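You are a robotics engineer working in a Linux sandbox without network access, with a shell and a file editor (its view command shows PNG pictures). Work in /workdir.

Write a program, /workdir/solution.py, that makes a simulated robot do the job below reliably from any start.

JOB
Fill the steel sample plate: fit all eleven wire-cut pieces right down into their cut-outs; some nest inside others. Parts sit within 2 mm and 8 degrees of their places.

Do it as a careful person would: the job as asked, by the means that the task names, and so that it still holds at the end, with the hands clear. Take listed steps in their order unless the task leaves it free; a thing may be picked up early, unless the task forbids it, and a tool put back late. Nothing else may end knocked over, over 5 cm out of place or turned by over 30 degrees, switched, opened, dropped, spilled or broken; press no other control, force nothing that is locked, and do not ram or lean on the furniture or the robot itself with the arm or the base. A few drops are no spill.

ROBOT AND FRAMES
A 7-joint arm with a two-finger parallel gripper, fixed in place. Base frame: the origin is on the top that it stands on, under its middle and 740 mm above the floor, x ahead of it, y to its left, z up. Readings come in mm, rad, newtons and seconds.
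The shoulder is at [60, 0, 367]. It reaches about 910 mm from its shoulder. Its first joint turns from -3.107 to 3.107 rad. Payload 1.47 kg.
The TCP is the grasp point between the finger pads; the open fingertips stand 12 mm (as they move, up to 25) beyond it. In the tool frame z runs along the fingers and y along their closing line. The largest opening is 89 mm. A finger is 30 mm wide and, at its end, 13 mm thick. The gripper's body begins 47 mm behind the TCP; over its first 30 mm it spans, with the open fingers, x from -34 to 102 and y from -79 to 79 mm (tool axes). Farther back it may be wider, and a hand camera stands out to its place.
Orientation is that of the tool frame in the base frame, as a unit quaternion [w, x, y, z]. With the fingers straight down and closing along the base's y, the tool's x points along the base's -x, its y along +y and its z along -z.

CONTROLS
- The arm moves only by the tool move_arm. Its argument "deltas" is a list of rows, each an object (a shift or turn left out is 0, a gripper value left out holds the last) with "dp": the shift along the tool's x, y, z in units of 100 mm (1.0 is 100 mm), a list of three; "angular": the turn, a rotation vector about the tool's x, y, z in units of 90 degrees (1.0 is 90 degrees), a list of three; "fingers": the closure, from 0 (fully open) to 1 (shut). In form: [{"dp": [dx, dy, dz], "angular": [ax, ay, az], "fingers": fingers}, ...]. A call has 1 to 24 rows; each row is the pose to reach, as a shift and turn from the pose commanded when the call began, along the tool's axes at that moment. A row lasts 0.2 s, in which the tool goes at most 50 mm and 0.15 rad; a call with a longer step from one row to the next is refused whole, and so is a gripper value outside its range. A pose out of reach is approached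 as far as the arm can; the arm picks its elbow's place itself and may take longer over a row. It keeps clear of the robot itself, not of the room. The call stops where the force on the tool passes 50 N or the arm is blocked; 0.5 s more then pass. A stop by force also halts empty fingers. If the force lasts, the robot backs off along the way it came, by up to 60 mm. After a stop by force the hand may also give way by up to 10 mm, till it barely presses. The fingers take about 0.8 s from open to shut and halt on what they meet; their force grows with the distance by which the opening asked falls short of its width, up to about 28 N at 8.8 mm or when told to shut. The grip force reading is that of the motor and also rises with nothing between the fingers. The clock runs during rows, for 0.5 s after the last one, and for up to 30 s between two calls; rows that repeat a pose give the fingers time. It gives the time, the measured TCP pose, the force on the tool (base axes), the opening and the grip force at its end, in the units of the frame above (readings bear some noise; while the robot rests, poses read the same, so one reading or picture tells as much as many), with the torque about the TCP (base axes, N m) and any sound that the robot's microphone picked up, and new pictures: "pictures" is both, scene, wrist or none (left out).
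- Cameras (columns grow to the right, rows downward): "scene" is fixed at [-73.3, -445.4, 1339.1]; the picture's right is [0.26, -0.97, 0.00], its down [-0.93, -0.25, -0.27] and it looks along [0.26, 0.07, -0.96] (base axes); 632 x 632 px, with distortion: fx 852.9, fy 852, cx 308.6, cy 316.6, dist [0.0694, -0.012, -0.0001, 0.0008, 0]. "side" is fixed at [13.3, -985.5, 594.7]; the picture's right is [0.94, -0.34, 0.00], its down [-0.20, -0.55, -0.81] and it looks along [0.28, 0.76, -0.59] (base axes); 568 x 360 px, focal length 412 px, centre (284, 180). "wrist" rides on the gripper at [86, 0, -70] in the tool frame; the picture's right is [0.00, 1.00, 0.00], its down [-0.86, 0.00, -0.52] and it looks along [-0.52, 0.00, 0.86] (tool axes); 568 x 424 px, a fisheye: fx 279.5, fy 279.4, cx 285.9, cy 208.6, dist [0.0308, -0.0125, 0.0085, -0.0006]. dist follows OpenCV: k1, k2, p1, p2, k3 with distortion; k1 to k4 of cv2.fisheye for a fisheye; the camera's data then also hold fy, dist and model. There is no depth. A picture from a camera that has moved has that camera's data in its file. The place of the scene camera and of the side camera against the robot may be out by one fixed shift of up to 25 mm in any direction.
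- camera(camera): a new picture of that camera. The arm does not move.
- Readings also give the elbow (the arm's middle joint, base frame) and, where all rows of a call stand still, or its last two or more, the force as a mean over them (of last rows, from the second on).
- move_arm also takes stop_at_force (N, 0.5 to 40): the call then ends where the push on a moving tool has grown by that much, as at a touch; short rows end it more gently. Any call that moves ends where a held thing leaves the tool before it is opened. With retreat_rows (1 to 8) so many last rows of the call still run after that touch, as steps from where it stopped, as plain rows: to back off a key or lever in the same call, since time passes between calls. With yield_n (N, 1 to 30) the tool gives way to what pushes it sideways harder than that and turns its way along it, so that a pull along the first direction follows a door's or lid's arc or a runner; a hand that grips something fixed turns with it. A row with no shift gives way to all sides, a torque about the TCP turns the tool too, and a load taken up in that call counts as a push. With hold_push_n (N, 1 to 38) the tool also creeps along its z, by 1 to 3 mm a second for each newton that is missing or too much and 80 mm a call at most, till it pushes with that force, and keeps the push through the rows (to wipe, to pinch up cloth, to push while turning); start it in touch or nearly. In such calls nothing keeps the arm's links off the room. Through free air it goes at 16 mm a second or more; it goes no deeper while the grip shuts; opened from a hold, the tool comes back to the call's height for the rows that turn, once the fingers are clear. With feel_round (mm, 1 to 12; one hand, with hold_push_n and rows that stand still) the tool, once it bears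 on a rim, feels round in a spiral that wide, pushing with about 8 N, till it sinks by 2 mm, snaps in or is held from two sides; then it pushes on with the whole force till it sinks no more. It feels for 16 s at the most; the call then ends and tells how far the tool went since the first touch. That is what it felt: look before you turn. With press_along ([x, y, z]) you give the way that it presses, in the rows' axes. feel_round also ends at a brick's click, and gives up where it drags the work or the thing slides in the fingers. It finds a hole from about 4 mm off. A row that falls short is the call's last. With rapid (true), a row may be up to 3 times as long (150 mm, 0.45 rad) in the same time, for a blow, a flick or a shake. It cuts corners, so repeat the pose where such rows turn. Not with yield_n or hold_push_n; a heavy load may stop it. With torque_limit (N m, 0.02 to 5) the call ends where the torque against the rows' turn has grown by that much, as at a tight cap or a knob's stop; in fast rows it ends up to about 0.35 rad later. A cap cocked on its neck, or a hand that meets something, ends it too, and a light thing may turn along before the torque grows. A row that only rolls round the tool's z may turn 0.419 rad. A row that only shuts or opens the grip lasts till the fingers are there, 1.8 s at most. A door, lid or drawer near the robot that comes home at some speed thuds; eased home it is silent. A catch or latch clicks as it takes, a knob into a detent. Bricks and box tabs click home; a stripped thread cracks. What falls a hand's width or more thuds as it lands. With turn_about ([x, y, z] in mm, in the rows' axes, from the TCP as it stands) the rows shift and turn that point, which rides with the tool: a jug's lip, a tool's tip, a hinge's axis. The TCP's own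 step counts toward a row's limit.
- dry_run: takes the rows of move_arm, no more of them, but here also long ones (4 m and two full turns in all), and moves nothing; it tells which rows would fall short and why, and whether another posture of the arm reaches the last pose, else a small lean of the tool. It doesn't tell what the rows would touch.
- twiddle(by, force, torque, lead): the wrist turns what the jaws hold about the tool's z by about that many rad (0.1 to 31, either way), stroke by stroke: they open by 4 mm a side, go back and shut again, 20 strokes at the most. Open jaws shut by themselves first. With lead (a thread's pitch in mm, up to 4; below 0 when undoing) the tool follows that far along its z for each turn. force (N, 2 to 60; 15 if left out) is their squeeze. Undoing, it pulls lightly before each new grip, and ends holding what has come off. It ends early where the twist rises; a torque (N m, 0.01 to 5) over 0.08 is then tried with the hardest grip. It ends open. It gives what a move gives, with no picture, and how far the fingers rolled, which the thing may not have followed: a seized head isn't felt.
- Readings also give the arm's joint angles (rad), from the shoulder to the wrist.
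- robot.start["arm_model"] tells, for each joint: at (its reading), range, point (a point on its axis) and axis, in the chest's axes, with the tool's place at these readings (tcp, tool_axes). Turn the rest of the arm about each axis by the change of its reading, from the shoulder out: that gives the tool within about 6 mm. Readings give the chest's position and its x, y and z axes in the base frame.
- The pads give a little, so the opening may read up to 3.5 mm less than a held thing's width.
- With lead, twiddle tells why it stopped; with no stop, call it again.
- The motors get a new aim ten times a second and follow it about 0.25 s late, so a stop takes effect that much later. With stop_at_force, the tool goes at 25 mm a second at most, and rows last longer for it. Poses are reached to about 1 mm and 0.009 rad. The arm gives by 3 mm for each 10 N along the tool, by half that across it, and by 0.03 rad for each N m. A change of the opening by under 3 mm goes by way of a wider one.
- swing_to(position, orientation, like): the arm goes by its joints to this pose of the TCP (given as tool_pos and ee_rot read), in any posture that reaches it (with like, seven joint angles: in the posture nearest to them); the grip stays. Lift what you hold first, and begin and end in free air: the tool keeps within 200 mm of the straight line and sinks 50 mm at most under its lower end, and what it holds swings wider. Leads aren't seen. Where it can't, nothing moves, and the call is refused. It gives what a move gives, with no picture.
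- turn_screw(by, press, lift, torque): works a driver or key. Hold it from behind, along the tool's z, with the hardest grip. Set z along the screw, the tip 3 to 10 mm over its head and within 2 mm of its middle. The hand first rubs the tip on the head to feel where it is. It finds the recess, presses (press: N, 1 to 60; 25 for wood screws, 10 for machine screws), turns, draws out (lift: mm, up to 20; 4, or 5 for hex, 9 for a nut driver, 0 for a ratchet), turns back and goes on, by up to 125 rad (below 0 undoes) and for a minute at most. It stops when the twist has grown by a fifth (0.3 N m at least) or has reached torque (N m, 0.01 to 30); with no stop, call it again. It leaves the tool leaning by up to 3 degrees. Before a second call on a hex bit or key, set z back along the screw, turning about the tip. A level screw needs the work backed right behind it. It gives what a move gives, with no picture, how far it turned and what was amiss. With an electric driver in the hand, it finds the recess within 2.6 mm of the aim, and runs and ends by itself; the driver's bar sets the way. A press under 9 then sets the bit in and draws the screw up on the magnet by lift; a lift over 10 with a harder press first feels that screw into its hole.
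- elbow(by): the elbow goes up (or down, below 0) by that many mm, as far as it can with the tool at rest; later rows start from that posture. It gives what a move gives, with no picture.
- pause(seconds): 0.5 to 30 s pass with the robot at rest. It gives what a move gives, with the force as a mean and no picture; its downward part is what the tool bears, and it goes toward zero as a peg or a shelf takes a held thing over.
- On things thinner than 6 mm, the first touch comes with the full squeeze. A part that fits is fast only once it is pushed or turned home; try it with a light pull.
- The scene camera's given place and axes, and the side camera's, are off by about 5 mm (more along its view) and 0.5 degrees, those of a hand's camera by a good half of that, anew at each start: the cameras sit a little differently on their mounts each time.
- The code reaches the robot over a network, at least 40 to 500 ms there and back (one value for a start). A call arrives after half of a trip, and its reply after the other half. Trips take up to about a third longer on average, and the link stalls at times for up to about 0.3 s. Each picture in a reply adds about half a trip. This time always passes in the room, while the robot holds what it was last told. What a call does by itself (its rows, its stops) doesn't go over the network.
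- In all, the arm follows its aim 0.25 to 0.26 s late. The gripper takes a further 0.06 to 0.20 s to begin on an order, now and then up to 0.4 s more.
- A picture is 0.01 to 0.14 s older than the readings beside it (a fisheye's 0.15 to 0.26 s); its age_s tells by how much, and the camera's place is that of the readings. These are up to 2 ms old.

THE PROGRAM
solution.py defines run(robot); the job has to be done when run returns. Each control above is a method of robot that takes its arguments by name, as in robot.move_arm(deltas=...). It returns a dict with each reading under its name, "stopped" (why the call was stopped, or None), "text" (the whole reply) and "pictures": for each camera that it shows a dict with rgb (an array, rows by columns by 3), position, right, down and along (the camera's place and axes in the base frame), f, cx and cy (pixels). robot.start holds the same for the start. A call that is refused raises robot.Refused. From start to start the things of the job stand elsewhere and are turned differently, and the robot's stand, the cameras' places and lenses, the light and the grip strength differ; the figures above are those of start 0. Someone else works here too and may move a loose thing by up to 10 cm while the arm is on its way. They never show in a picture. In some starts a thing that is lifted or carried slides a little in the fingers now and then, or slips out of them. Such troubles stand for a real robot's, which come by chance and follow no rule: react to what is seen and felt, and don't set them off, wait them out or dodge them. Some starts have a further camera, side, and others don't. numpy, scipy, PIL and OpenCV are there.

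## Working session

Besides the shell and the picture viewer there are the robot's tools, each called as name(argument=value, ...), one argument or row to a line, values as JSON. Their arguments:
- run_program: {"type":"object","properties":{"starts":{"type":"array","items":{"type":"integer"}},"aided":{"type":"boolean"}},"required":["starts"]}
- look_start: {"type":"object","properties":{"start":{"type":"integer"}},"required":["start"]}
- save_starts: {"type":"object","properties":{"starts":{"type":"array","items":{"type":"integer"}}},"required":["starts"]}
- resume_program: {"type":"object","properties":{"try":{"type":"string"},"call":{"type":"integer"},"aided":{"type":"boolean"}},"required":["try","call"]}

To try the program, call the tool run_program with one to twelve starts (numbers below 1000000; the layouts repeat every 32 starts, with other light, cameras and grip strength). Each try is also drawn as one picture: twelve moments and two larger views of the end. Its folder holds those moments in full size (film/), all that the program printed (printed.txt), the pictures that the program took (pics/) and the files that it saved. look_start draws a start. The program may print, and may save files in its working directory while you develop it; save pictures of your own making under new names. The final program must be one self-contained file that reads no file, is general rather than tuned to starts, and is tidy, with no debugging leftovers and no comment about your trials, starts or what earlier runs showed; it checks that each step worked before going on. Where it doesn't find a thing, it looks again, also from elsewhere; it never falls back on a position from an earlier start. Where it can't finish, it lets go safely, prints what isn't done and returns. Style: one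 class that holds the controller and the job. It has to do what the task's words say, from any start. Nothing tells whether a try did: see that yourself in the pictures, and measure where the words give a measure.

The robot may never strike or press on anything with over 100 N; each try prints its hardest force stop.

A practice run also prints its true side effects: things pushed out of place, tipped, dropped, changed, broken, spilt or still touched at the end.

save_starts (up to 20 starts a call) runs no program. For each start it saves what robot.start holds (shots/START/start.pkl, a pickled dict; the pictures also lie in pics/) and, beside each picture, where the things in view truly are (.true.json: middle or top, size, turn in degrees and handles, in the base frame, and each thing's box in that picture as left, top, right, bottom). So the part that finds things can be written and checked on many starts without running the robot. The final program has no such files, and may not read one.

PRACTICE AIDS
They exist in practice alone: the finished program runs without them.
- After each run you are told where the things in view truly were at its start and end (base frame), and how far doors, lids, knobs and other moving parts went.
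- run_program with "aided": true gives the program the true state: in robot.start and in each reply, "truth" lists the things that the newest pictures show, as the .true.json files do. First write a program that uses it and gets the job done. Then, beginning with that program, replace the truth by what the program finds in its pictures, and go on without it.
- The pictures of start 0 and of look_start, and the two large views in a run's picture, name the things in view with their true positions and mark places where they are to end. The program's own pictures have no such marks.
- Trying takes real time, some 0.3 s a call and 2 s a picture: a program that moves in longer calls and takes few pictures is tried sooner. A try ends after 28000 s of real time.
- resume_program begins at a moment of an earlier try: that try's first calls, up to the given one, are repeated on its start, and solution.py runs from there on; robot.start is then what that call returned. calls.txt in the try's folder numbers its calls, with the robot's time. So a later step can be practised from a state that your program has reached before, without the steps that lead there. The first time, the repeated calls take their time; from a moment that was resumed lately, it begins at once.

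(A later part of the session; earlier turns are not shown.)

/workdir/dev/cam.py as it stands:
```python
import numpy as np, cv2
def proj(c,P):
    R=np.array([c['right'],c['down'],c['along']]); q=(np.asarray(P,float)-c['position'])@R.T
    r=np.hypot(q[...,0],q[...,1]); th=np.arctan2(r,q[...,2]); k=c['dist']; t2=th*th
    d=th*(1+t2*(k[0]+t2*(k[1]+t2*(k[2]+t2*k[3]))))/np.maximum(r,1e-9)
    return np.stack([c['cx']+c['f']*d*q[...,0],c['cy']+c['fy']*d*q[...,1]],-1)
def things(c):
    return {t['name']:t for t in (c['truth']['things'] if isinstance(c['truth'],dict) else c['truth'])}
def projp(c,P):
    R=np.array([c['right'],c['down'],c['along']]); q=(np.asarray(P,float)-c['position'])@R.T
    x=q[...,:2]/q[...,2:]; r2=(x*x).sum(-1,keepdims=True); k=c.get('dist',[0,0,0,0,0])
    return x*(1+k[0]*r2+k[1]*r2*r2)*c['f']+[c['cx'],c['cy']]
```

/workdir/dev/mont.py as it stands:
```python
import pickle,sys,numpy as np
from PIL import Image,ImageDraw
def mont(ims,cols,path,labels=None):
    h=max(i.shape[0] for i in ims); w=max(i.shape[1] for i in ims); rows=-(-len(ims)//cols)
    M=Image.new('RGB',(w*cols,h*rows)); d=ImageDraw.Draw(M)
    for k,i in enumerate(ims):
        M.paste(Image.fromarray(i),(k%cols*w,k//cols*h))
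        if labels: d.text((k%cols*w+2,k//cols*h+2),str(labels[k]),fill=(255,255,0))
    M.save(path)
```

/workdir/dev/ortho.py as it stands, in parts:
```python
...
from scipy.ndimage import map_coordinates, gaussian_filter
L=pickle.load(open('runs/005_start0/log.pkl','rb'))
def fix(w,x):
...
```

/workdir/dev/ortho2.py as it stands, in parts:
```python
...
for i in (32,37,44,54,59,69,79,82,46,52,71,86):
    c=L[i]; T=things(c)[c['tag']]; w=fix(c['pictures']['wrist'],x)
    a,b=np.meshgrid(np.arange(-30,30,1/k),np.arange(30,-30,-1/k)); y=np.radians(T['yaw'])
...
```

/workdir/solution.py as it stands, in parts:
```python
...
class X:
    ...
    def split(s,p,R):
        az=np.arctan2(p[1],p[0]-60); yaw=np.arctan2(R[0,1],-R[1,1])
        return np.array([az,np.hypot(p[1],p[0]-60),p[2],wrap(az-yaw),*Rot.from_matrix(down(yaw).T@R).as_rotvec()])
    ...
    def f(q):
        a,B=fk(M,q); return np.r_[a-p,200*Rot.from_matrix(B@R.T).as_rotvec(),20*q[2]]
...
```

View /workdir/pics/a.png

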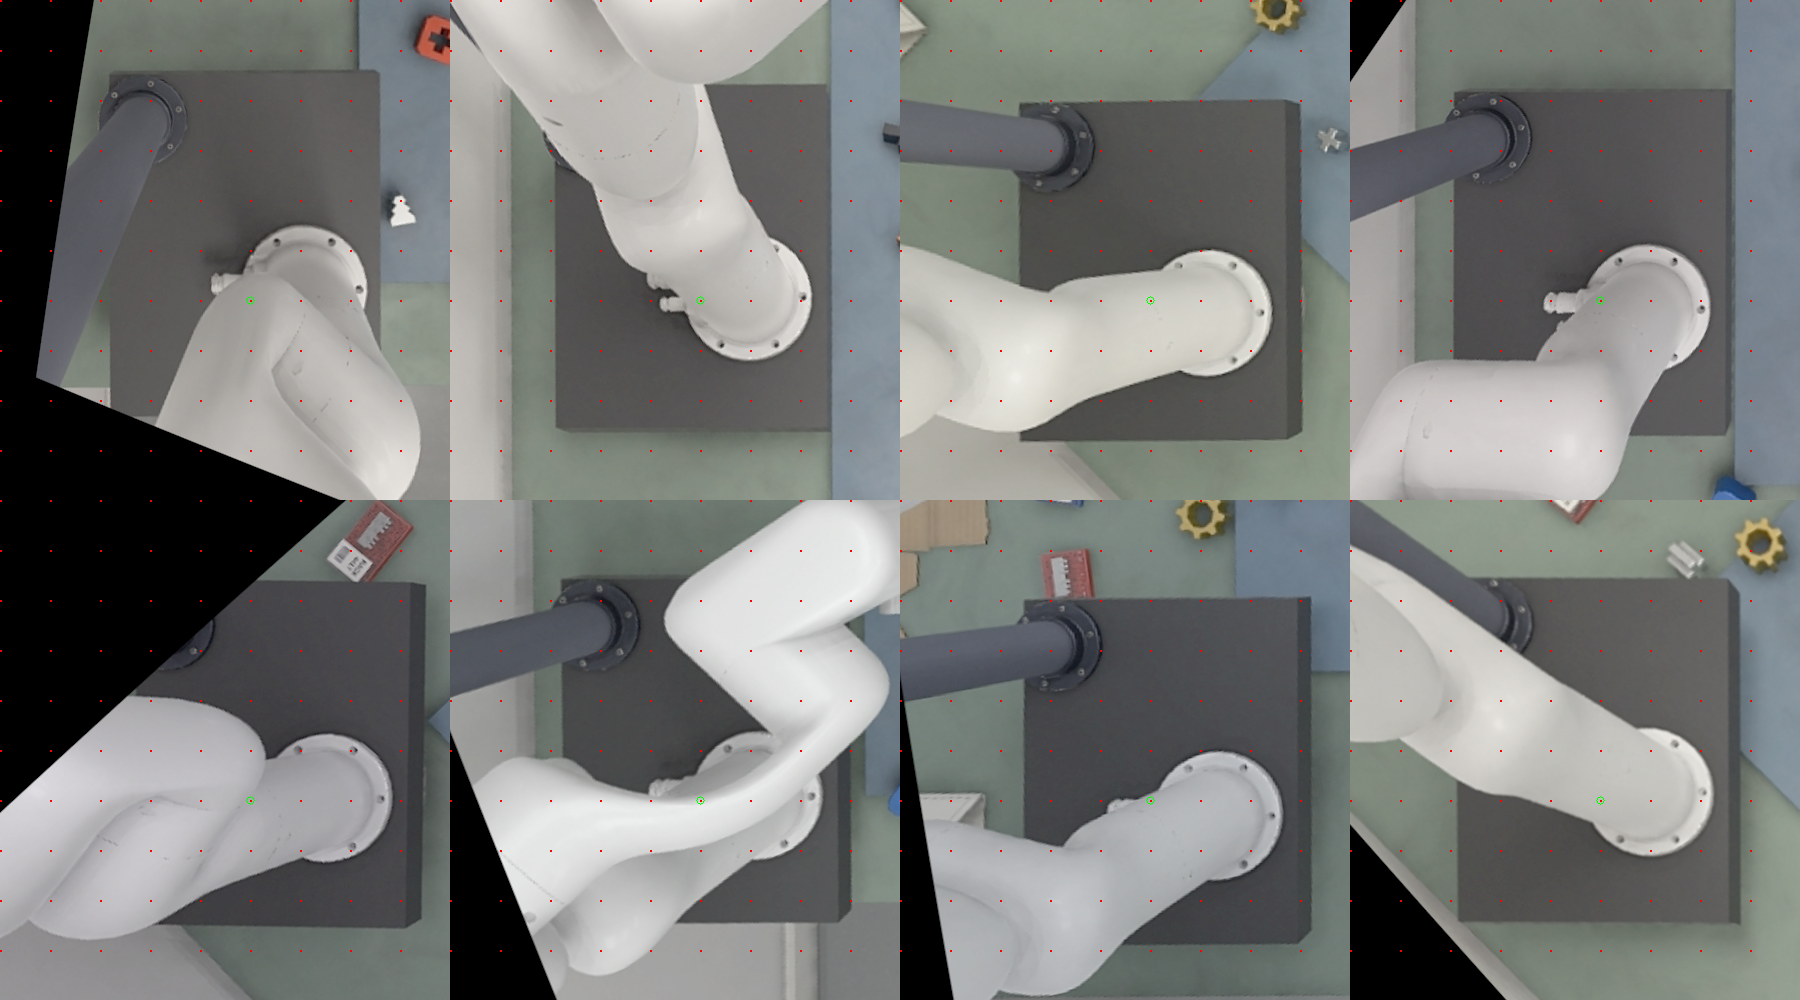

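```bash
cd /workdir; mkdir -p src; cat > src/10_geom.py <<'E'
"""Fill the steel sample plate with its eleven wire-cut pieces.

Every piece is a chamfered prism of known outline.  The hand camera is
calibrated on the plate, and poses are found by fitting the prisms' edges to
several pictures at once.  Lengths are in mm and angles in rad; a pose is a
4 x 4 matrix in the base frame unless its name says otherwise.
"""
from types import SimpleNamespace as Record

import cv2
import numpy as np
from scipy import ndimage
from scipy.spatial.transform import Rotation

# ---------------------------------------------------------------- the kit

CHAMFER = 0.8
CLEARANCE = 0.3
POCKET_DEPTH = 12.0
TABLE_Z, BOARD_Z, PLATE_Z = 0.0, 10.0, 28.0
BOARD_HALF = np.array([300.0, 150.0])
PLATE_HALF = np.array([107.5, 65.0])
BOARD_ON_PLATE = (0.0, 55.0)            # where the board's middle is first sought


def repeated(corners, fold):
    """Outline of (radius, degrees) corners, repeated fold times round the axis."""
    polar = np.array([(r, np.radians(a + 360 * k / fold)) for k in range(fold) for r, a in corners])
    return polar[:, :1] * np.c_[np.cos(polar[:, 1]), np.sin(polar[:, 1])]


def mirrored(half):
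    """Outline from its right half, given from the bottom to the top."""
    half = np.array(half, float)
    return np.r_[half, half[::-1] * (-1, 1)]


# name: outline, height, rotational symmetry, material, host, place on the host
KIT = {
    "gear": (repeated([(20.4, -12.6), (26.5, -5.5), (26.5, 5.5), (20.4, 12.6)], 8),
             22, 8, "brass", "plate", (-68, 25)),
    "lobed cam": (repeated([(23.3 + 4.2 * np.cos(np.radians(3 * a)), a + 90) for a in range(0, 120, 15)], 3),
                  22, 3, "blue", "plate", (0, 23)),
    "square block": (mirrored([(17, -23), (23, -17), (23, 17), (17, 23)]),
                     22, 4, "red", "plate", (68, 25)),
    "star": (repeated([(17.5, 85), (17.5, 95), (9.3, 126)], 5),
             22, 5, "copper", "plate", (-75, -37)),
    "tee piece": (mirrored([(6, -14), (6, 5), (15, 5), (15, 15)]),
                  22, 1, "black", "plate", (-25, -37)),
    "fir tree root": (mirrored([(4, -16), (8, -10), (5, -7), (11, -1), (8, 2), (14, 8), (14, 16)]),
                      22, 1, "steel", "plate", (25, -37)),
    "flatted disc": (repeated([(14, a) for a in np.linspace(-35, 215, 17)], 1),
                     22, 1, "brass", "plate", (75, -39)),
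    "octagon sleeve": (repeated([(14.5, 22.5)], 8), 32, 8, "steel", "gear", (0, 0)),
    "hexagon": (repeated([(12, 30)], 6), 32, 6, "brass", "lobed cam", (0, 0)),
    "cross": (mirrored([(4.5, -13.5), (4.5, -4.5), (13.5, -4.5), (13.5, 4.5), (4.5, 4.5), (4.5, 13.5)]),
              32, 4, "steel", "square block", (0, 0)),
    "round pin": (repeated([(7, 0)], 24), 42, 24, "copper", "octagon sleeve", (0, 0)),
}

# ---------------------------------------------------------------- the robot

SHOULDER = np.array([60.0, 0.0, 367.0])
CAMERA_AT = (86.3, 0.0, -70.55)
CAMERA_AXES = ((0, -0.856, -0.517), (1, 0, 0), (0, -0.517, 0.856))
FULL_OPENING = 88.7
FINGER_REACH = ((0, 13, 26, 44, 62, 75, 89), (24.6, 25.2, 24.9, 23.3, 19.9, 16.6, 12.3))
UP = np.array([0.0, 0.0, 1.0])

# ---------------------------------------------------------------- poses


def make_pose(position=(0, 0, 0), turn=(0, 0, 0)):
    """Pose from a position and a rotation vector or matrix."""
    turn = np.array(turn, float)
    pose = np.eye(4)
    pose[:3, :3] = Rotation.from_rotvec(turn).as_matrix() if turn.ndim == 1 else turn
    pose[:3, 3] = position
    return pose


def inverse(pose):
    return make_pose(-pose[:3, :3].T @ pose[:3, 3], pose[:3, :3].T)


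def apply(pose, points):
    return np.asarray(points, float) @ pose[:3, :3].T + pose[:3, 3]


def shifted(pose, shift):
    return make_pose(shift) @ pose


def turn_of(pose):
    return Rotation.from_matrix(pose[:3, :3]).as_rotvec()


def yaw_of(pose):
    """Heading of a pose's x axis, taken from its y axis so that pitch leaves it alone."""
    side = pose[:2, 1] * (1 if pose[2, 2] >= 0 else -1)
    return np.arctan2(-side[0], side[1])


def tilt_of(pose):
    return np.arccos(min(1.0, abs(pose[2, 2])))


def wrap(angle):
    return (angle + np.pi) % (2 * np.pi) - np.pi


def unit(v):
    return v / np.maximum(np.linalg.norm(v, axis=-1, keepdims=True), 1e-9)


def dot(a, b):
    return (a * b).sum(-1)


def with_z(xy, z):
    xy = np.asarray(xy, float)
    return np.concatenate([xy, np.zeros_like(xy[..., :1]) + z], -1)


def hand_down(position, yaw, pitch=0.0):
    """Tool pose with the fingers down, the camera's side at yaw, and pitch lifting that side."""
    return make_pose(position, (0, 0, yaw)) @ make_pose(turn=(np.pi, 0, 0)) @ make_pose(turn=(0, pitch, 0))


# ---------------------------------------------------------------- prisms


def wall_normals(loop):
    along = unit(np.roll(loop, -1, 0) - loop)
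    return np.c_[along[:, 1], -along[:, 0]]


def grown(loop, by):
    after = wall_normals(loop)
    before = np.roll(after, 1, 0)
    return loop + by * (before + after) / (1 + dot(before, after))[:, None]


def make_prism(loops, height, spacing, chamfer=CHAMFER):
    """A prism about its middle, with sample points on all its edges.

    A sample has the normals of the two faces that meet there and a point on
    the boundary of each; the two points differ where a chamfer lies between.
    """
    first, second, along, normal1, normal2, convex, sharp = ([] for _ in range(7))

    def add(*values):
        for store, value in zip((first, second, along, normal1, normal2, convex, sharp), values):
            store.append(value)

    for loop in loops:
        normals = with_z(wall_normals(loop), 0)
        corners = with_z(loop, 0)
        for a, b, normal, before in zip(corners, np.roll(corners, -1, 0), normals, np.roll(normals, 1, 0)):
            length = np.linalg.norm(b - a)
            count = max(1, int(length / spacing))
            for k in range(count):
                point = a + (b - a) * (k + 0.75) / (count + 0.5)
                for end in (UP, -UP):
                    add(point - chamfer * normal + end * height / 2, point + end * (height / 2 - chamfer),
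                        (b - a) / length, end, normal, True, True)
            count = max(1, int(height / spacing / 1.5))
            for k in range(count):
                point = a + UP * height * ((k + 1) / (count + 1) - 0.5)
                add(point, point, UP, before, normal, np.cross(before, normal)[2] > 0, before @ normal < 0.85)
    starts = np.concatenate(loops)
    corners = np.r_[with_z(loops[0], height / 2), with_z(loops[0], -height / 2)]
    return Record(
        loops=loops, height=height, corners=corners, radius=np.linalg.norm(corners, axis=1).max(),
        starts=starts, spans=np.concatenate([np.roll(loop, -1, 0) for loop in loops]) - starts,
        first=np.array(first), second=np.array(second), along=np.array(along), normal1=np.array(normal1),
        normal2=np.array(normal2), convex=np.array(convex), sharp=np.array(sharp))


def cut_outs(host):
    return [(grown(outline, CLEARANCE) + at)[::-1] for outline, _, _, _, owner, at in KIT.values() if owner == host]


def behind_walls(prism, points, eye):
    """Which points (prism frame) a wall of the prism hides from the eye."""
    ray = (eye - points)[:, None]
    gap = prism.starts - points[:, None, :2]
    spans = prism.spans
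    det = ray[..., 0] * spans[:, 1] - ray[..., 1] * spans[:, 0] + 1e-12
    on_ray = (gap[..., 0] * spans[:, 1] - gap[..., 1] * spans[:, 0]) / det
    on_wall = (gap[..., 0] * ray[..., 1] - gap[..., 1] * ray[..., 0]) / det
    z = points[:, None, 2] + on_ray * ray[..., 2]
    return ((on_ray > 0) & (on_ray < 1) & (on_wall >= 0) & (on_wall <= 1)
            & (np.abs(z) < prism.height / 2 - CHAMFER / 2)).any(1)


def visible_edges(prism, eye):
    """Which edge samples an eye (prism frame) sees."""
    middle = (prism.first + prism.second) / 2
    sight = unit(eye - middle)
    facing1, facing2 = dot(sight, prism.normal1), dot(sight, prism.normal2)
    both = (facing1 > 0) & (facing2 > 0) & prism.sharp
    outline = ((facing1 > 0) != (facing2 > 0)) & prism.convex
    # The far edge of a face seen at a grazing angle can't be told from its near edge.
    seen = both | (outline & ((np.maximum(facing1, facing2) > 0.12) | ~prism.sharp))
    outside = middle + 0.6 * unit(prism.normal1 + prism.normal2)
    seen[seen] = ~behind_walls(prism, outside[seen], eye)
    return seen


# ---------------------------------------------------------------- cameras


def project(view, points):
    local = apply(inverse(view.pose), points)
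    across = np.maximum(np.hypot(local[..., 0], local[..., 1]), 1e-9)
    k = view.dist
    if view.fisheye:
        angle = np.arctan2(across, local[..., 2])
        sq = np.minimum(angle, 1.4) ** 2
        radius = angle * (1 + sq * (k[0] + sq * (k[1] + sq * (k[2] + sq * k[3]))))
    else:
        slope = across / np.maximum(local[..., 2], 1e-3)
        sq = np.minimum(slope, 1.0) ** 2
        radius = slope * (1 + sq * (k[0] + sq * k[1]))
    return view.centre + view.focal * local[..., :2] * (radius / across)[..., None]


def sample(image, pixels, mode=cv2.INTER_LINEAR):
    """Values of an image at an array of pixel positions; zero outside it."""
    flat = np.clip(pixels, -1e4, 1e4).reshape(-1, 2).astype(np.float32)
    rows = np.pad(flat, ((0, 256 - len(flat) % 256), (0, 0))).reshape(-1, 256, 2)
    values = cv2.remap(image, rows, None, mode)
    return values.reshape((-1,) + image.shape[2:])[:len(flat)].reshape(pixels.shape[:-1] + image.shape[2:])


def finger_reach(opening):
    return np.interp(opening, *FINGER_REACH)


def hand_boxes(opening):
    """The hand as boxes (low corner, high corner) in the tool frame; the fingers come first."""
    half, tip = opening / 2, finger_reach(opening)
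    left = [((-15, half, tip - 22), (15, half + 13, tip)),
            ((-15, half, tip - 42), (15, half + 20, tip - 22)),
            ((-15, max(half - 8, 0), -100), (15, half + 40, tip - 42))]
    right = [((a[0], -b[1], a[2]), (b[0], -a[1], b[2])) for a, b in left]
    rest = [((-36, -52, -150), (36, 52, -47)), ((-64, -20, -130), (-34, 20, -72)),
            ((68, -20, -108), (108, 20, -58)), ((-45, -45, -240), (45, 45, -150))]
    return np.array([box for pair in zip(left, right) for box in pair] + rest, float)


def box_points(low, high, step):
    """Points on the surface of a box."""
    axes = [np.linspace(a, b, int(np.ceil((b - a) / step)) + 1) for a, b in zip(low, high)]
    grid = np.stack(np.meshgrid(*axes), -1).reshape(-1, 3)
    return grid[((grid == low) | (grid == high)).any(1)]


def make_view(picture, mount=np.eye(4), opening=None):
    """A picture with its camera model; the hand camera's also masks the hand itself."""
    axes = Rotation.from_matrix(np.c_[picture["right"], picture["down"], picture["along"]])
    given = make_pose(picture["position"], axes.as_matrix())
    rgb = np.asarray(picture["rgb"], np.float32)
    view = Record(rgb=rgb, given=given, pose=given @ mount, hand=None, maps={},
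                  focal=np.array([picture["f"], picture.get("fy", picture["f"])]),
                  centre=np.array([picture["cx"], picture["cy"]]),
                  dist=picture.get("dist", np.zeros(4)), fisheye=picture.get("model") == "fisheye",
                  valid=np.zeros(rgb.shape[:2], np.uint8))
    view.valid[3:-3, 3:-3] = 1
    if opening is not None:
        view.hand = given @ inverse(make_pose(CAMERA_AT, Rotation.from_matrix(CAMERA_AXES).as_matrix()))
        rows, columns = np.indices(view.valid.shape)
        view.valid[np.hypot(columns - view.centre[0], rows - view.centre[1]) > 1.03 * view.focal[0]] = 0
        for low, high in hand_boxes(opening)[:7]:
            outline = project(view, apply(view.hand, box_points(low, high, 20)))
            cv2.fillConvexPoly(view.valid, cv2.convexHull(np.round(outline).astype(np.int32)), 0)
        view.valid = cv2.erode(view.valid, np.ones((3, 3), np.uint8))
    return view


E
cat > src/20_fit.py <<'E'
# ---------------------------------------------------------------- edge fitting

EDGE_BLUR = 0.8             # px
PROFILE_STEP = 0.25         # px


def edge_evidence(view, prism, pose, reach, others=()):
    """Scan the picture across each visible edge sample of a prism.

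    Returns the samples' places, the pixel shift per mm that they move, and for
    shifts of up to reach pixels how well an edge (a double one at a chamfer) fits.
    """
    eye = apply(inverse(pose), view.pose[:3, 3])
    seen = visible_edges(prism, eye)
    first, second = prism.first[seen], prism.second[seen]
    normal1, normal2 = prism.normal1[seen], prism.normal2[seen]
    sight = eye - first
    hidden = dot(sight, normal1 + normal2) < 0
    second = np.where((hidden & (dot(sight, normal1) > 0))[:, None], first, second)
    first = np.where(hidden[:, None], second, first)
    points = apply(pose, (first + second) / 2)
    pixels = project(view, points)
    slopes = np.stack([project(view, points + 0.1 * axis) - pixels for axis in np.eye(3)], -1) / 0.1
    along = np.einsum("nij,nj->ni", slopes, prism.along[seen] @ pose[:3, :3].T)
    across = unit(np.c_[along[:, 1], -along[:, 0]])
    keep = np.linalg.norm(along, axis=1) > 0.3 * np.linalg.norm(slopes, axis=(1, 2)) / np.sqrt(2)
    for side in (-1, 0, 1):
        keep &= sample(view.valid, pixels + 2.5 * side * across, cv2.INTER_NEAREST) > 0
    for other, other_pose in others:
        into = inverse(other_pose)
        keep &= ~behind_walls(other, apply(into, points), apply(into, view.pose[:3, 3]))
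    if not keep.any():
        return None
    points, pixels, along, across = points[keep], pixels[keep], along[keep], across[keep]
    gain = np.einsum("ni,nij->nj", across, slopes[keep])
    half_band = np.abs(dot(gain, (second - first)[keep] @ pose[:3, :3].T)) / 2

    steps, margin = int(reach / PROFILE_STEP), 20
    offsets = np.arange(-steps - margin, steps + margin + 1) * PROFILE_STEP
    line = pixels[:, None] + offsets[:, None] * across[:, None]
    profile = sum(sample(view.rgb, line + 0.5 * k * along[:, None], cv2.INTER_CUBIC) for k in (-1, 0, 1)) / 3
    level = ndimage.uniform_filter1d(profile.mean(2), 25, axis=1) + 25
    slope = ndimage.gaussian_filter1d(profile, EDGE_BLUR / PROFILE_STEP, axis=1, order=1) / PROFILE_STEP
    slope *= (sample(view.valid, line, cv2.INTER_NEAREST) / level)[..., None]
    rows, columns = np.indices(level.shape)
    band = np.round(half_band / PROFILE_STEP).astype(int)[:, None]
    a, b = (slope[rows, np.clip(columns + s * band, 0, len(offsets) - 1)] for s in (-1, 1))
    overlap = np.minimum(np.exp(-(half_band[:, None] / EDGE_BLUR) ** 2), 0.8)
    explained = (dot(a, a) + dot(b, b) - 2 * overlap * dot(a, b)) / (1 - overlap ** 2)
    peak = ndimage.maximum_filter1d(explained, 25, axis=1) + 1e-9
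    fit = peak / (peak + 0.04 ** 2) * np.exp(6 * (explained / peak - 1))
    inside = slice(margin, -margin)
    return Record(points=points, gain=gain, offsets=offsets[inside], fit=fit[:, inside], view=view)


def fit_pose(prism, pose, views, reaches, stiffness=(0,) * 6, others=(), mount=None):
    """Draw a prism's pose onto the edges in the views, in rounds of shrinking reach (px).

    stiffness holds the shifts and turns (base axes) back; where a mount is given,
    the hand camera's mount is fitted too.  The quality is the share of edges found.
    """
    count = 6 if mount is None else 12
    hold = np.r_[np.array(stiffness, float) + (0.02, 0.02, 0.02, 5, 5, 5), (0.1,) * 3, (2e3,) * 3][:count]
    result = Record(pose=pose, mount=mount, quality=0.0, support=0.0)
    for reach in reaches:
        found = [e for e in (edge_evidence(v, prism, pose, reach, others) for v in views) if e]
        if not found:
            break
        blocks = []
        for e in found:
            block = [e.gain, np.cross(e.points - pose[:3, 3], e.gain)]
            if mount is not None:
                axes, eye = e.view.pose[:3, :3], e.view.pose[:3, 3]
                block += [-e.gain @ axes, -np.cross(e.points - eye, e.gain) @ axes]
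            blocks.append(np.hstack(block))
        jacobian, offsets = np.concatenate(blocks), found[0].offsets
        fit = np.concatenate([e.fit for e in found])
        step = np.zeros(count)
        for spread in np.geomspace(reach / 2, max(reach / 5, 0.5), 5):
            gap = offsets - (jacobian @ step)[:, None]
            near = np.exp(-0.5 * (gap / spread) ** 2)
            mass = dot(near, fit)
            weight = mass / (mass + 0.03 * near.sum(1) + 1e-9)
            pull = dot(near * fit, gap) / (mass + 1e-9)
            normal = jacobian.T @ (jacobian * weight[:, None]) + np.diag(hold)
            step += 1.3 * np.linalg.solve(normal, jacobian.T @ (weight * pull) - hold * step)
        pose = make_pose(pose[:3, 3] + step[:3], make_pose(turn=step[3:6])[:3, :3] @ pose[:3, :3])
        if mount is not None:
            mount = mount @ make_pose(step[6:9], step[9:])
            for view in views:
                view.pose = view.given @ mount
        hits = np.where(np.abs(offsets - (jacobian @ step)[:, None]) < 0.6, fit, 0).max(1)
        result = Record(pose=pose, mount=mount, quality=hits.mean(), support=hits.sum())
    return result


E
cat > dev/core.py <<'E'
import glob
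for _f in sorted(glob.glob('/workdir/src/*.py')): exec(compile(open(_f).read(),_f,'exec'))
import pickle,sys,time,json
sys.path.insert(0,'/workdir/dev')
from mont import mont
from cam import things
np.set_printoptions(precision=2,suppress=True,linewidth=200)
def draw(view,prism,pose,size=None,zoom=3,pad=12):
    pts=project(view,apply(pose,prism.corners)); c=(pts.min(0)+pts.max(0))/2; s=size or int(np.ptp(pts,axis=0).max()+2*pad)
    z=zoom if size else zoom*100/s
    M=np.array([[z,0,-z*(c[0]-s/2)],[0,z,-z*(c[1]-s/2)]]); n=int(round(s*z))
    im=cv2.warpAffine(view.rgb*(0.6+0.4*view.valid[...,None]),M,(n,n),flags=cv2.INTER_CUBIC); im=(255*(np.clip(im,0,255)/255)**.7).astype(np.uint8)
    seen=visible_edges(prism,apply(inverse(pose),view.pose[:3,3]))
    for u in project(view,apply(pose,(prism.first+prism.second)[seen]/2)):
        q=M@np.r_[u,1]; cv2.circle(im,(int(round(q[0])),int(round(q[1]))),1,(0,255,0),-1)
    return im
def bbox_mid(name): o=KIT[name][0]; return np.r_[(o.min(0)+o.max(0))/2,0]
def true_pose(t):
    P=make_pose(t['centre'],(0,0,np.radians(t['yaw']))); return P@make_pose(-bbox_mid(t['name']))
E
cat > dev/t1.py <<'E'
from core import *
L=pickle.load(open('runs/005_start0/log.pkl','rb'))
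V=[make_view(c['pictures']['wrist'],opening=88.7) for c in L]
plate=make_prism([mirrored([(102.5,-65),(107.5,-60),(107.5,60),(102.5,65)])]+cut_outs('plate'),12,4)
P0=make_pose((336,-331,22),(0,0,np.pi/2+.01))
BIG=1e6
for idx in (range(32),range(8),(0,3,5),(1,3,5,7),(1,4,7),(8,12,17,22,29)):
    vs=[V[i] for i in idx]
    for v in vs: v.pose=v.given
    t=time.time(); r=fit_pose(plate,P0,vs,(12,8,5,3,2,2),(0,0,BIG,1e12,1e12,0),mount=np.eye(4))
    print(list(idx)[:8],r.pose[:3,3],np.degrees(turn_of(r.pose)),'mount',r.mount[:3,3],turn_of(r.mount)*1e3,'q %.2f'%r.quality,'%.1fs'%(time.time()-t))
    if len(vs)==32: R=r
for v in V: v.pose=v.given@R.mount
out=[]
for i in range(32):
    r=fit_pose(plate,R.pose,[V[i]],(3,2,2),(0,0,BIG,1e12,1e12,0)); out.append(np.r_[r.pose[:2,3]-R.pose[:2,3],np.degrees(yaw_of(r.pose)-yaw_of(R.pose)),r.quality])
print('single',np.mean(out,0),np.std(out,0))
r=fit_pose(plate,R.pose,V[:32],(2,2,2),mount=R.mount); print('free',r.pose[:3,3],np.degrees(turn_of(r.pose)),r.mount[:3,3],turn_of(r.mount)*1e3)
for v in V: v.pose=v.given@R.mount
ims=[]
for n,(o,h,*_) in KIT.items():
    idx=[i for i,c in enumerate(L) if c['tag']==n and i not in (32,34)]
    T=things(L[idx[-1]])[n]
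    if T['tilt']>40: continue
    pr=make_prism([o]+cut_outs(n),h,2.5)
    r=fit_pose(pr,true_pose(T),[V[i] for i in idx],(12,8,5,3,2,2))
    print(n,r.pose[:3,3]-true_pose(T)[:3,3],'tilt %.2f'%np.degrees(tilt_of(r.pose)),'dyaw %.2f q %.2f'%(np.degrees(wrap(yaw_of(r.pose)-np.radians(T['yaw']))),r.quality))
    s=''
    for i in idx:
        q=fit_pose(pr,r.pose,[V[i]],(4,3,2,2),(0,0,BIG,1e12,1e12,0)); s+=str(np.r_[q.pose[:2,3]-r.pose[:2,3],np.degrees(wrap(yaw_of(q.pose)-yaw_of(r.pose)))])+'%.2f '%q.quality
    print('     ',s); ims.append(draw(V[idx[1]],pr,r.pose))
ims.append(cv2.resize(draw(V[1],plate,R.pose,zoom=6),(300,300),interpolation=cv2.INTER_AREA))
mont(ims,5,'pics/a.png')
E
python3 dev/t1.py
```

```text
[0, 1, 2, 3, 4, 5, 6, 7] [ 335.12 -329.95   22.  ] [-0.   -0.   89.95] mount [ 2.81 -0.07 -0.23] [ 0.81 -1.    5.9 ] q 0.65 6.0s
[0, 1, 2, 3, 4, 5, 6, 7] [ 335.28 -329.99   22.  ] [-0.   -0.   89.99] mount [ 2.66  0.03 -0.29] [1.18 0.12 5.83] q 0.72 2.0s
[0, 3, 5] [ 335.37 -329.94   22.  ] [-0.   -0.   89.88] mount [ 2.1  -0.18 -0.35] [0.1  1.84 8.25] q 0.72 0.6s
[1, 3, 5, 7] [ 335.24 -330.02   22.  ] [-0.   -0.   89.23] mount [ 3.17  0.23 -0.21] [ 2.31 -6.86 17.24] q 0.69 0.9s
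[1, 4, 7] [ 335.35 -330.16   22.  ] [-0.   -0.   90.67] mount [ 2.93  0.34 -0.17] [ 2.64  2.62 -5.51] q 0.70 0.8s
[8, 12, 17, 22, 29] [ 335.22 -329.83   22.  ] [-0.   -0.   89.91] mount [ 2.41  0.36 -0.09] [3.89 0.31 7.28] q 0.63 0.9s
single [ 0.05  0.01 -0.02  0.66] [0.23 0.13 0.09 0.06]
free [ 334.99 -329.94   26.61] [-0.47 -0.42 89.97] [ 2.84  2.44 -4.08] [ 1.63 -1.18  5.55]
gear [ 0.82  0.02 -0.14] tilt 0.20 dyaw 0.24 q 0.79
      [-0.17  0.08 -0.02]0.86 [ 0.07 -0.17 -0.1 ]0.75 [0.06 0.19 0.11]0.88 [-0.11  0.07 -0.12]0.73 [ 0.24 -0.1  -0.14]0.89 
lobed cam [ 0.64 -0.15 -0.19] tilt 0.16 dyaw 0.04 q 0.78
      [ 0.11  0.12 -0.04]0.76 [0.16 0.03 0.14]0.82 [-0.32  0.05  0.02]0.84 [-0.09  0.01 -0.08]0.74 [ 0.06  0.   -0.14]0.83 
square block [ 1.28  0.02 -0.41] tilt 0.85 dyaw 0.45 q 0.84
      [ 0.09 -0.03 -0.13]0.92 [-0.11 -0.09 -0.25]0.83 [ 0.04 -0.18  0.26]0.91 [-0.    0.16  0.3 ]0.78 [-0.01  0.21  0.08]0.88 
star [ 0.33 -0.01 -0.53] tilt 22.09 dyaw -3.38 q 0.78
      [-0.14  0.02  0.26]0.80 [-0.13  0.02  0.06]0.88 [-0.   -0.37  0.1 ]0.82 [ 0.13  0.04 -0.28]0.76 [0.11 0.01 0.02]0.74 
tee piece [ 1.12  0.15 -0.18] tilt 0.42 dyaw 0.15 q 0.90
      [-0.12 -0.08  0.32]0.90 [ 0.2  -0.09 -0.31]0.96 [-0.1   0.2  -0.04]0.90 
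flatted disc [ 0.76  0.54 -0.16] tilt 0.36 dyaw 0.12 q 0.76
      [0.06 0.08 1.26]0.88 [ 0.04 -0.21 -0.56]0.84 [ 0.15 -0.17 -0.1 ]0.81 [-0.4   0.15 -0.1 ]0.84 [0.51 0.16 1.53]0.95 
octagon sleeve [ 0.61 -0.02 -0.52] tilt 0.26 dyaw -0.94 q 0.79
      [-0.02  0.17  0.72]0.91 [-0.11 -0.04 -0.97]0.67 [-0.12  0.17  2.79]0.90 [ 0.05 -0.14  0.98]0.75 [ 0.21 -0.15  0.59]0.89 
hexagon [ 0.69 -0.05  0.14] tilt 0.34 dyaw -0.49 q 0.83
      [-0.11  0.23  2.62]0.77 [ 0.16 -0.07 -1.76]0.82 [-0.05  0.04  0.22]0.84 [ 0.03 -0.1   0.25]0.89 [-0.11  0.02  0.34]0.88 
cross [ 0.71  0.2  -0.21] tilt 0.28 dyaw -0.40 q 0.66
      [ 0.29  0.04 -0.04]0.74 [-0.25 -0.01 -0.76]0.67 [ 0.68 -0.22  0.13]0.78 [-0.18  0.03  0.43]0.64 [0.18 0.08 0.9 ]0.82 
```

View /workdir/pics/a.png

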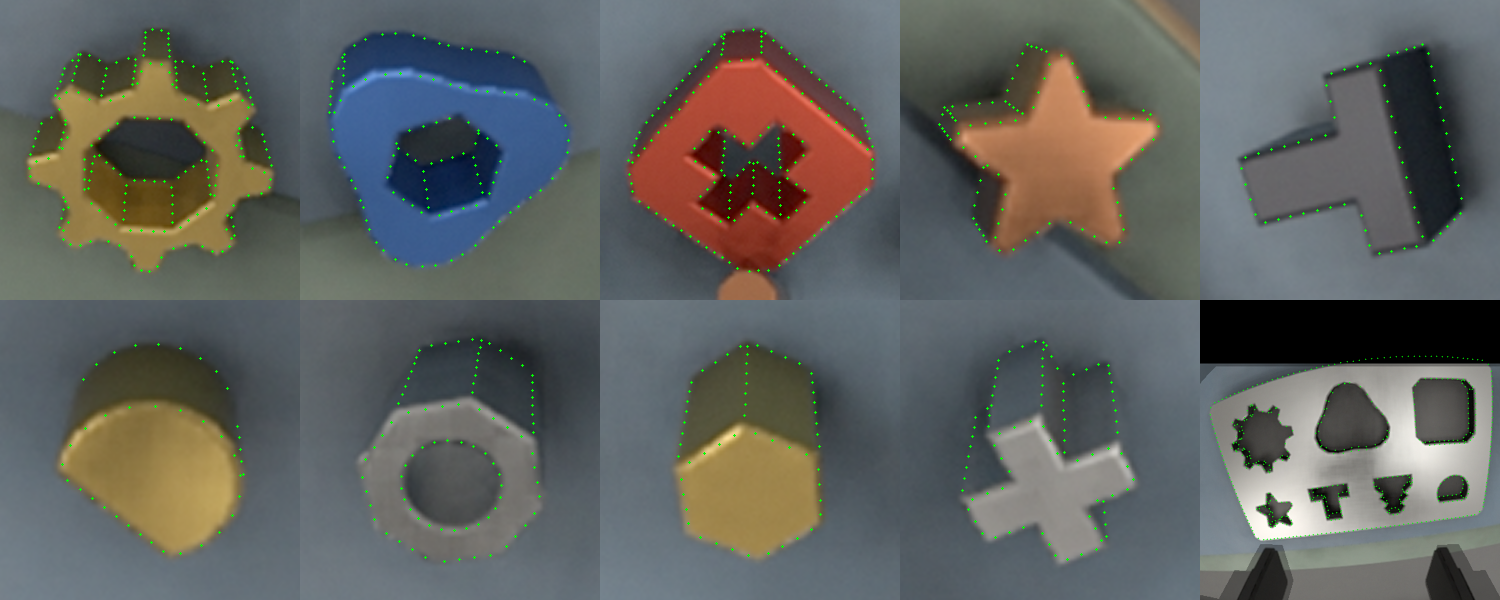

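```bash
cd /workdir; cat > src/50_ctrl.py <<'E'
# ---------------------------------------------------------------- the job


class Failed(Exception):
    """A step didn't work out; the message says what was seen or felt."""


class PlateFiller:
    def __init__(self, robot):
        self.robot = robot
        self.reading = robot.start
        self.arm = {key: np.array(value, float) for key, value in robot.start["arm_model"].items()}
        self.mount = np.eye(4)          # error of the hand camera's mount
        self.bias = np.zeros(3)         # tool place by the pictures less that by the readings
        self.aim = self.tool()          # the pose last commanded
        self.setup_job()

    # ------------------------------------------------------------ arm

    def tool(self):
        w, x, y, z = self.reading["ee_rot"]
        return make_pose(self.reading["tool_pos"] + self.bias, Rotation.from_quat([x, y, z, w]).as_matrix())

    def joints(self):
        return np.array(self.reading["joint angles"], float)

    def forward(self, joints):
        """Tool pose, and a point on each joint's axis with its direction."""
        turns = Rotation.from_rotvec(unit(self.arm["axis"]) * (joints - self.arm["at"])[:, None]).as_matrix()
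        turn, shift = np.eye(3), SHOULDER * UP
        points, axes = [], []
        for joint, point, axis in zip(turns, self.arm["point"], self.arm["axis"]):
            points.append(turn @ point + shift)
            axes.append(turn @ axis)
            shift = shift + turn @ (point - joint @ point)
            turn = turn @ joint
        pose = make_pose(turn @ self.arm["tcp"] + shift, turn @ self.arm["tool_axes"].T)
        return pose, np.array(points), np.array(axes)

    def solve(self, pose, near=None):
        """Joint angles for a tool pose with the elbow up, clear of their limits, or None."""
        if near is None:
            bearing = np.arctan2(*(pose[:2, 3] - 100 * pose[:2, 2] - SHOULDER[:2])[::-1])
            near = np.array([bearing, 0.4, 0, 2.3, 0, 0.5, wrap(bearing - yaw_of(pose))])
        low, high = self.arm["range"].T + np.array([[0.25] * 3 + [0.05] + [0.25] * 3]) * [[1], [-1]]
        joints = np.array(near, float)
        for k in range(40):
            joints = np.clip(joints, low, high)
            now, points, axes = self.forward(joints)
            error = np.r_[pose[:3, 3] - now[:3, 3], 300 * turn_of(pose @ inverse(now))]
            if k > 8 and np.linalg.norm(error) < 0.5:
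                return joints if abs(joints[2]) < 0.8 and joints[1] > -0.7 else None
            jacobian = np.r_[np.cross(axes, now[:3, 3] - points).T, 300 * axes.T]
            rest = np.array([0, 0, 30, 0, 6, 0, 0]) * (1 if k < 8 else 0.05)
            step = np.linalg.solve(jacobian.T @ jacobian + np.diag(rest ** 2 + 4),
                                   jacobian.T @ error - rest ** 2 * joints)
            joints = joints + step * min(1, 0.4 / np.abs(step).max())
        return None

    def send(self, poses, opening=None, **options):
        """One call of move_arm through poses; returns whether it ran to its end."""
        rows = []
        for pose in poses:
            step = inverse(self.aim) @ pose
            rows.append({"dp": (step[:3, 3] / 100).tolist(), "angular": (turn_of(step) / (np.pi / 2)).tolist()})
            if opening is not None:
                rows[-1]["fingers"] = float(np.clip(1 - opening / FULL_OPENING, 0, 1))
        self.reading = self.robot.move_arm(deltas=rows, **options)
        miss = inverse(poses[-1]) @ self.tool()
        arrived = (not self.reading["stopped"] and np.linalg.norm(miss[:3, 3]) < 6
                   and np.linalg.norm(turn_of(miss)) < 0.04)
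        self.aim = poses[-1] if arrived else self.tool()
        return arrived

    def move(self, pose, step=35.0, settle=0, opening=None, **options):
        """Straight move in rows of step mm, then settle rows at rest."""
        start = self.aim
        shift, turn = pose[:3, 3] - start[:3, 3], turn_of(inverse(start) @ pose)
        count = int(max(np.linalg.norm(shift) / step, np.linalg.norm(turn) / 0.13)) + 1
        poses = [shifted(start, shift * k / count) @ make_pose(turn=turn * k / count) for k in range(1, count + 1)]
        poses += [pose] * settle
        return all(self.send(poses[k:k + 24], opening, **options) for k in range(0, len(poses), 24))

    def set_opening(self, opening):
        self.send([self.aim], opening)

    def swing(self, pose, joints):
        x, y, z, w = Rotation.from_matrix(pose[:3, :3]).as_quat().tolist()
        self.reading = self.robot.swing_to(position=(pose[:3, 3] - self.bias).tolist(),
                                           orientation=[w, x, y, z], like=joints.tolist())
        self.aim = self.tool() if self.reading["stopped"] else pose
        return not self.reading["stopped"]

    def look(self):
        """A picture from the hand camera at rest."""
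        self.reading = self.robot.pause(seconds=0.5)
        picture = self.robot.camera(camera="wrist")["pictures"]["wrist"]
        view = make_view(picture, self.mount, self.reading["width"])
        change = 0.5 * (view.hand[:3, 3] - self.tool()[:3, 3])
        self.bias = self.bias + change
        self.aim = shifted(self.aim, change)
        return view

E
cat > dev/build.sh <<'E'
#!/bin/bash
# usage: build.sh [extra.py]  -> solution.py
cd /workdir; cat src/*.py $1 > solution.py; python3 -m py_compile solution.py && wc -l solution.py
E
chmod +x dev/build.sh
cat > dev/exp1.py <<'E'
import pickle
BIG=1e6; FLAT=(0,0,BIG,1e12,1e12,0)
np.set_printoptions(precision=2,suppress=True,linewidth=200)
def run(robot):
    PlateFiller.setup_job=lambda s:None
    c=PlateFiller(robot); T={t['name']:t for t in robot.start['truth']['things']} if isinstance(robot.start['truth'],dict) else {t['name']:t for t in robot.start['truth']}
    log=[]
    def go(p,hi=150):
        up=c.aim.copy(); up[2,3]=max(up[2,3],hi); c.move(up)
        t=p.copy(); t[2,3]=max(t[2,3],hi); assert c.swing(t,c.solve(t)); c.move(p)
    plate=make_prism([mirrored([(102.5,-65),(107.5,-60),(107.5,60),(102.5,65)])]+cut_outs('plate'),12,4)
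    P=make_pose((335,-330,22),(0,0,np.pi/2)); V=[]
    for xy,yaw,z in (((400,-330),-3.1,150),((335,-400),1.5,110),((300,-280),-1.0,110),((300,-400),0.2,110)):
        go(hand_down((*xy,z),yaw)); V.append(c.look())
    r=fit_pose(plate,P,V,(12,8,5,3,2,2),FLAT,mount=np.eye(4)); P=r.pose; c.mount=r.mount; print(P[:3,3],yaw_of(P),r.mount[:3,3],turn_of(r.mount)*1e3,r.quality)
    print(robot.dry_run(deltas=[{'dp':[0,0,.3]},{'dp':[0,9,.3]}]))
    for name,ang,cen,w,depth in (('square block',0,(0,0),46,9),('flatted disc',0,(0,3),22,9),('gear',22.5,(0,0),50.7,14)):
        o,h,fold,_,_,at=KIT[name]; pr=make_prism([o]+cut_outs(name),h,2.5); t=T[name]
        X=make_pose(t['centre'],(0,0,np.radians(t['yaw'])))@make_pose(-np.r_[(o.min(0)+o.max(0))/2,0])
        G0=hand_down((*cen,h/2-depth+finger_reach(w)),np.radians(ang))
        opts=[make_pose(turn=(0,0,2*np.pi*k/fold))@G0@make_pose(turn=(0,0,np.pi*j)) for k in range(fold) for j in (0,1)]
        want={'square block':0.0,'flatted disc':-1.4,'gear':0}[name]
        G=min(opts,key=lambda g:abs(wrap(yaw_of(X@g)-want)))
        c.set_opening(w+20)
        g=X@G; v=[]
        go(shifted(g@make_pose((-60,0,0)),(0,0,55))); v.append(c.look())
        c.move(shifted(g,(0,0,40))); v.append(c.look())
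        r=fit_pose(pr,X,v,(8,5,3,2,2),FLAT); X=r.pose; print(name,X[:3,3],r.quality)
        c.move(X@G,step=10,stop_at_force=6); c.set_opening(0); c.send([c.aim]*2); print('grip',c.reading['width'],c.reading['grasp_force'],c.reading['wrist_force'])
        H=inverse(c.tool())@X
        c.move(shifted(c.aim,(0,0,40)))
        def inhand(tag,H):
            v=c.look(); log.append((name,tag,v,H))
            r=fit_pose(pr,v.hand@H,[v],(6,4,3,2,2),FLAT); f=fit_pose(pr,r.pose,[v],(4,3,2,2))
            a=inverse(v.hand)@r.pose; b=inverse(v.hand)@f.pose
            print('   hand',tag,'flat',a[:3,3]-H[:3,3],np.degrees(turn_of(a@inverse(H))),'%.2f'%r.quality,'free',b[:3,3]-H[:3,3],np.degrees(turn_of(b@inverse(H))),'%.2f'%f.quality,c.reading['mean force'] if 'mean force' in c.reading else '')
            return a
        H=inhand('lift',H)
        S=P@make_pose((*at,6+h/2))
        S=min((S@make_pose(turn=(0,0,2*np.pi*k/fold)) for k in range(fold)),key=lambda s:abs(wrap(yaw_of(s@inverse(H))-(-1.5 if fold>1 else 0))))
        go(shifted(S@inverse(H),(0,0,4)),175); H=inhand('above',H)
        for dx,dy,da in ((0,0,0),(.8,0,0),(0,.8,0),(1.4,0,0),(0,-1.4,0),(0,0,2),(0,0,-4),(-2,0,0),(0,2.5,0),(0,0,0)):
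            tgt=S@make_pose((dx,dy,0),(0,0,np.radians(da)))@inverse(H)
            c.move(shifted(tgt,(0,0,3)),step=10); e=c.tool()[:3,3]-shifted(tgt,(0,0,3))[:3,3]
            ok=c.move(shifted(c.aim,(0,0,-3-min(12.5,20.5-depth))),step=1.5,stop_at_force=15)
            print('  try',dx,dy,da,'start err',e,'ok',ok,'end',c.tool()[:3,3]-tgt[:3,3],'F',c.reading['wrist_force'],c.reading['wrist_torque'],c.reading['width'])
            if not ok and c.tool()[2,3]-tgt[2,3]>-3:
                c.reading=robot.move_arm(deltas=[{}]*3,hold_push_n=12,feel_round=3); c.aim=c.tool()
                print('     feel end',c.tool()[:3,3]-tgt[:3,3],'F',c.reading['wrist_force'],c.reading['t'],c.reading['text'].split('\n')[-1])
            last=(dx,dy,da)==(0,0,0) and len([1 for l in log if l[0]==name])>3
            if not last: c.move(shifted(c.aim,(0,0,tgt[2,3]+4-c.tool()[2,3])),step=5); H=inhand('after',H)
        c.set_opening(w+8); c.move(shifted(c.aim,(0,0,50))); v=c.look(); log.append((name,'done',v,H))
    pickle.dump([(a,b,{k:(x.astype(np.uint8) if k=='rgb' else x) for k,x in vars(v).items()},H) for a,b,v,H in log],open('log.pkl','wb'))
E
dev/build.sh dev/exp1.py
```

```text
533 solution.py
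```

run_program(
  starts=[0],
  aided=true,
)

```text
start 0: the program ran to its end; ended at 370 s after 244 calls; force stops 0; side effects: none; picture: runs/007_start0/film.png
truly, at the start (base frame, mm): gear middle [359.0, -37.0, 21.0], turned 16.0 degrees; lobed cam middle [154.0, -583.0, 21.0], turned -58.0 degrees; square block middle [284.0, -168.0, 21.0], turned -16.0 degrees; star middle [445.0, -129.0, 16.0], turned 26.0 degrees; tee piece middle [190.0, -280.0, 21.0], turned 40.0 degrees; fir tree root middle [252.0, -659.0, 11.0], turned 9.0 degrees; flatted disc middle [314.0, -518.0, 21.0], turned 99.0 degrees; octagon sleeve middle [178.0, -521.0, 26.0], turned -85.0 degrees; hexagon middle [213.0, -127.0, 26.0], turned 112.0 degrees; cross middle [373.0, -111.0, 26.0], turned 157.0 degrees; round pin middle [338.0, -182.0, 31.0], turned -50.0 degrees; sample plate middle [335.0, -330.0, 19.0], turned 90.0 degrees; sample kit board middle [280.0, -330.0, 5.0], turned 90.0 degrees
truly, at the end (base frame, mm): gear middle [309.0, -398.0, 29.0], turned -45.0 degrees; lobed cam middle [154.0, -583.0, 21.0], turned -58.0 degrees; square block middle [300.0, -169.0, 21.0], turned -14.0 degrees; star middle [445.0, -129.0, 16.0], turned 25.0 degrees; tee piece middle [190.0, -281.0, 21.0], turned 40.0 degrees; fir tree root middle [252.0, -659.0, 11.0], turned 9.0 degrees; flatted disc middle [368.0, -255.0, 34.0], turned 73.0 degrees; octagon sleeve middle [178.0, -521.0, 26.0], turned -85.0 degrees; hexagon middle [213.0, -127.0, 26.0], turned 112.0 degrees; cross middle [373.0, -111.0, 26.0], turned 157.0 degrees; round pin middle [338.0, -182.0, 31.0], turned -50.0 degrees; sample plate middle [335.0, -330.0, 19.0], turned 90.0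 degrees; sample kit board middle [280.0, -330.0, 5.0], turned 90.0 degrees
truly, parts that move: brown mailer left inner wall turns from 90 (shut) to 0 (open) degrees: 0 at the start, 0 to 0 on the way, 0 at the end
0.    0.01] 0.72 free [ 0.72  0.05 -1.05] [0.13 0.58 0.09] 0.77 [0.21, 0.02, -1.77]
  try 0 0.8 0 start err [-0.59 -0.93 -0.85] ok True end [-0.39 -0.63 -8.05] F [0.5, -0.2, -2.1] [-0.04, 0.01, 0.04] 50.9
   hand after flat [-0.15  0.   -0.  ] [ 0.   -0.   -0.01] 0.72 free [ 0.88  0.02 -0.99] [0.1  1.   0.01] 0.78 [0.14, 0.14, -1.94]
  try 1.4 0 0 start err [ 0.17 -0.19 -1.11] ok False end [ 0.07 -0.79 -0.61] F [-0.2, -0.2, 0.6] [-0.03, -0.02, 0.03] 50.9
     feel end [-0.83  1.11 -8.21] F [0.6, 1.0, -0.4] 317.7 stopped in row 3: it sank and bears again, or is held from two sides; the commanded pose is now the measured one
   hand after flat [-0.09 -0.01 -0.  ] [-0.    0.   -0.09] 0.71 free [ 0.97  0.01 -1.11] [0.18 0.58 0.02] 0.79 [0.14, 0.14, -2.04]
  try 0 -1.4 0 start err [-0.22  0.58  0.09] ok False end [ 0.38 -0.92 -0.51] F [-3.0, 3.3, 11.0] [0.18, 0.02, -0.01] 50.9
     feel end [ 0.98  1.78 -7.91] F [0.5, -0.7, -1.2] 330.2 stopped in row 3: it sank and bears again, or is held from two sides; the commanded pose is now the measured one
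   hand after flat [-0.    0.01 -0.  ] [-0.   -0.    0.01] 0.68 free [ 1.14  0.03 -1.39] [ 0.24 -0.37  0.13] 0.79 [0.08, -0.02, -1.88]
  try 0 0 2 start err [ 0.23 -0.04  0.36] ok True end [-0.17 -0.14 -1.54] F [-2.6, 4.1, 9.1] [-0.07, 0.13, -0.18] 50.9
   hand after flat [-0.19 -0.01 -0.  ] [-0.    0.    0.11] 0.62 free [ 1.28 -0.03 -1.56] [ 0.55 -0.34  0.2 ] 0.72 [-0.06, 0.13, -1.97]
  try 0 0 -4 start err [-0.03  0.59  0.21] ok True end [ 0.27 -1.01 -0.79] F [-1.8, 3.1, 10.9] [-0.02, -0.14, 0.07] 50.9
   hand after flat [-0.04 -0.   -0.  ] [ 0.   -0.   -0.14] 0.72 free [ 1.09  0.   -1.25] [ 0.3   0.08 -0.05] 0.82 [-0.22, 1.21, 2.95]
  try -2 0 0 start err [-0.24 -0.27  0.59] ok True end [ 0.96 -0.97 -5.31] F [2.3, -1.4, -1.3] [0.0, -0.02, 0.05] 50.9
   hand after flat [ 0.05 -0.01  0.  ] [-0.    0.    0.07] 0.64 free [ 1.32  0.04 -1.45] [0.04 0.09 0.07] 0.76 [-0.06, -0.06, -1.81]
  try 0 2.5 0 start err [ 0.14 -0.84 -0.17] ok False end [ 0.94 -1.84 -0.87] F [-1.3, 3.6, 11.2] [0.01, 0.03, 0.02] 50.9
     feel end [-1.66 -1.64 -8.07] F [1.2, -1.3, -1.2] 359.7 stopped in row 3: it sank and bears again, or is held from two sides; the commanded pose is now the measured one
   hand after flat [-0.29  0.01 -0.  ] [-0.   -0.    0.13] 0.61 free [ 1.07  0.05 -1.63] [ 0.2  -0.36  0.07] 0.77 [-0.29, 0.19, -1.95]
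  try 0 0 0 start err [0.29 0.41 0.19] ok True end [ 0.09  0.31 -6.81] F [0.2, 0.2, -1.5] [-0.02, -0.02, -0.01] 50.9
```

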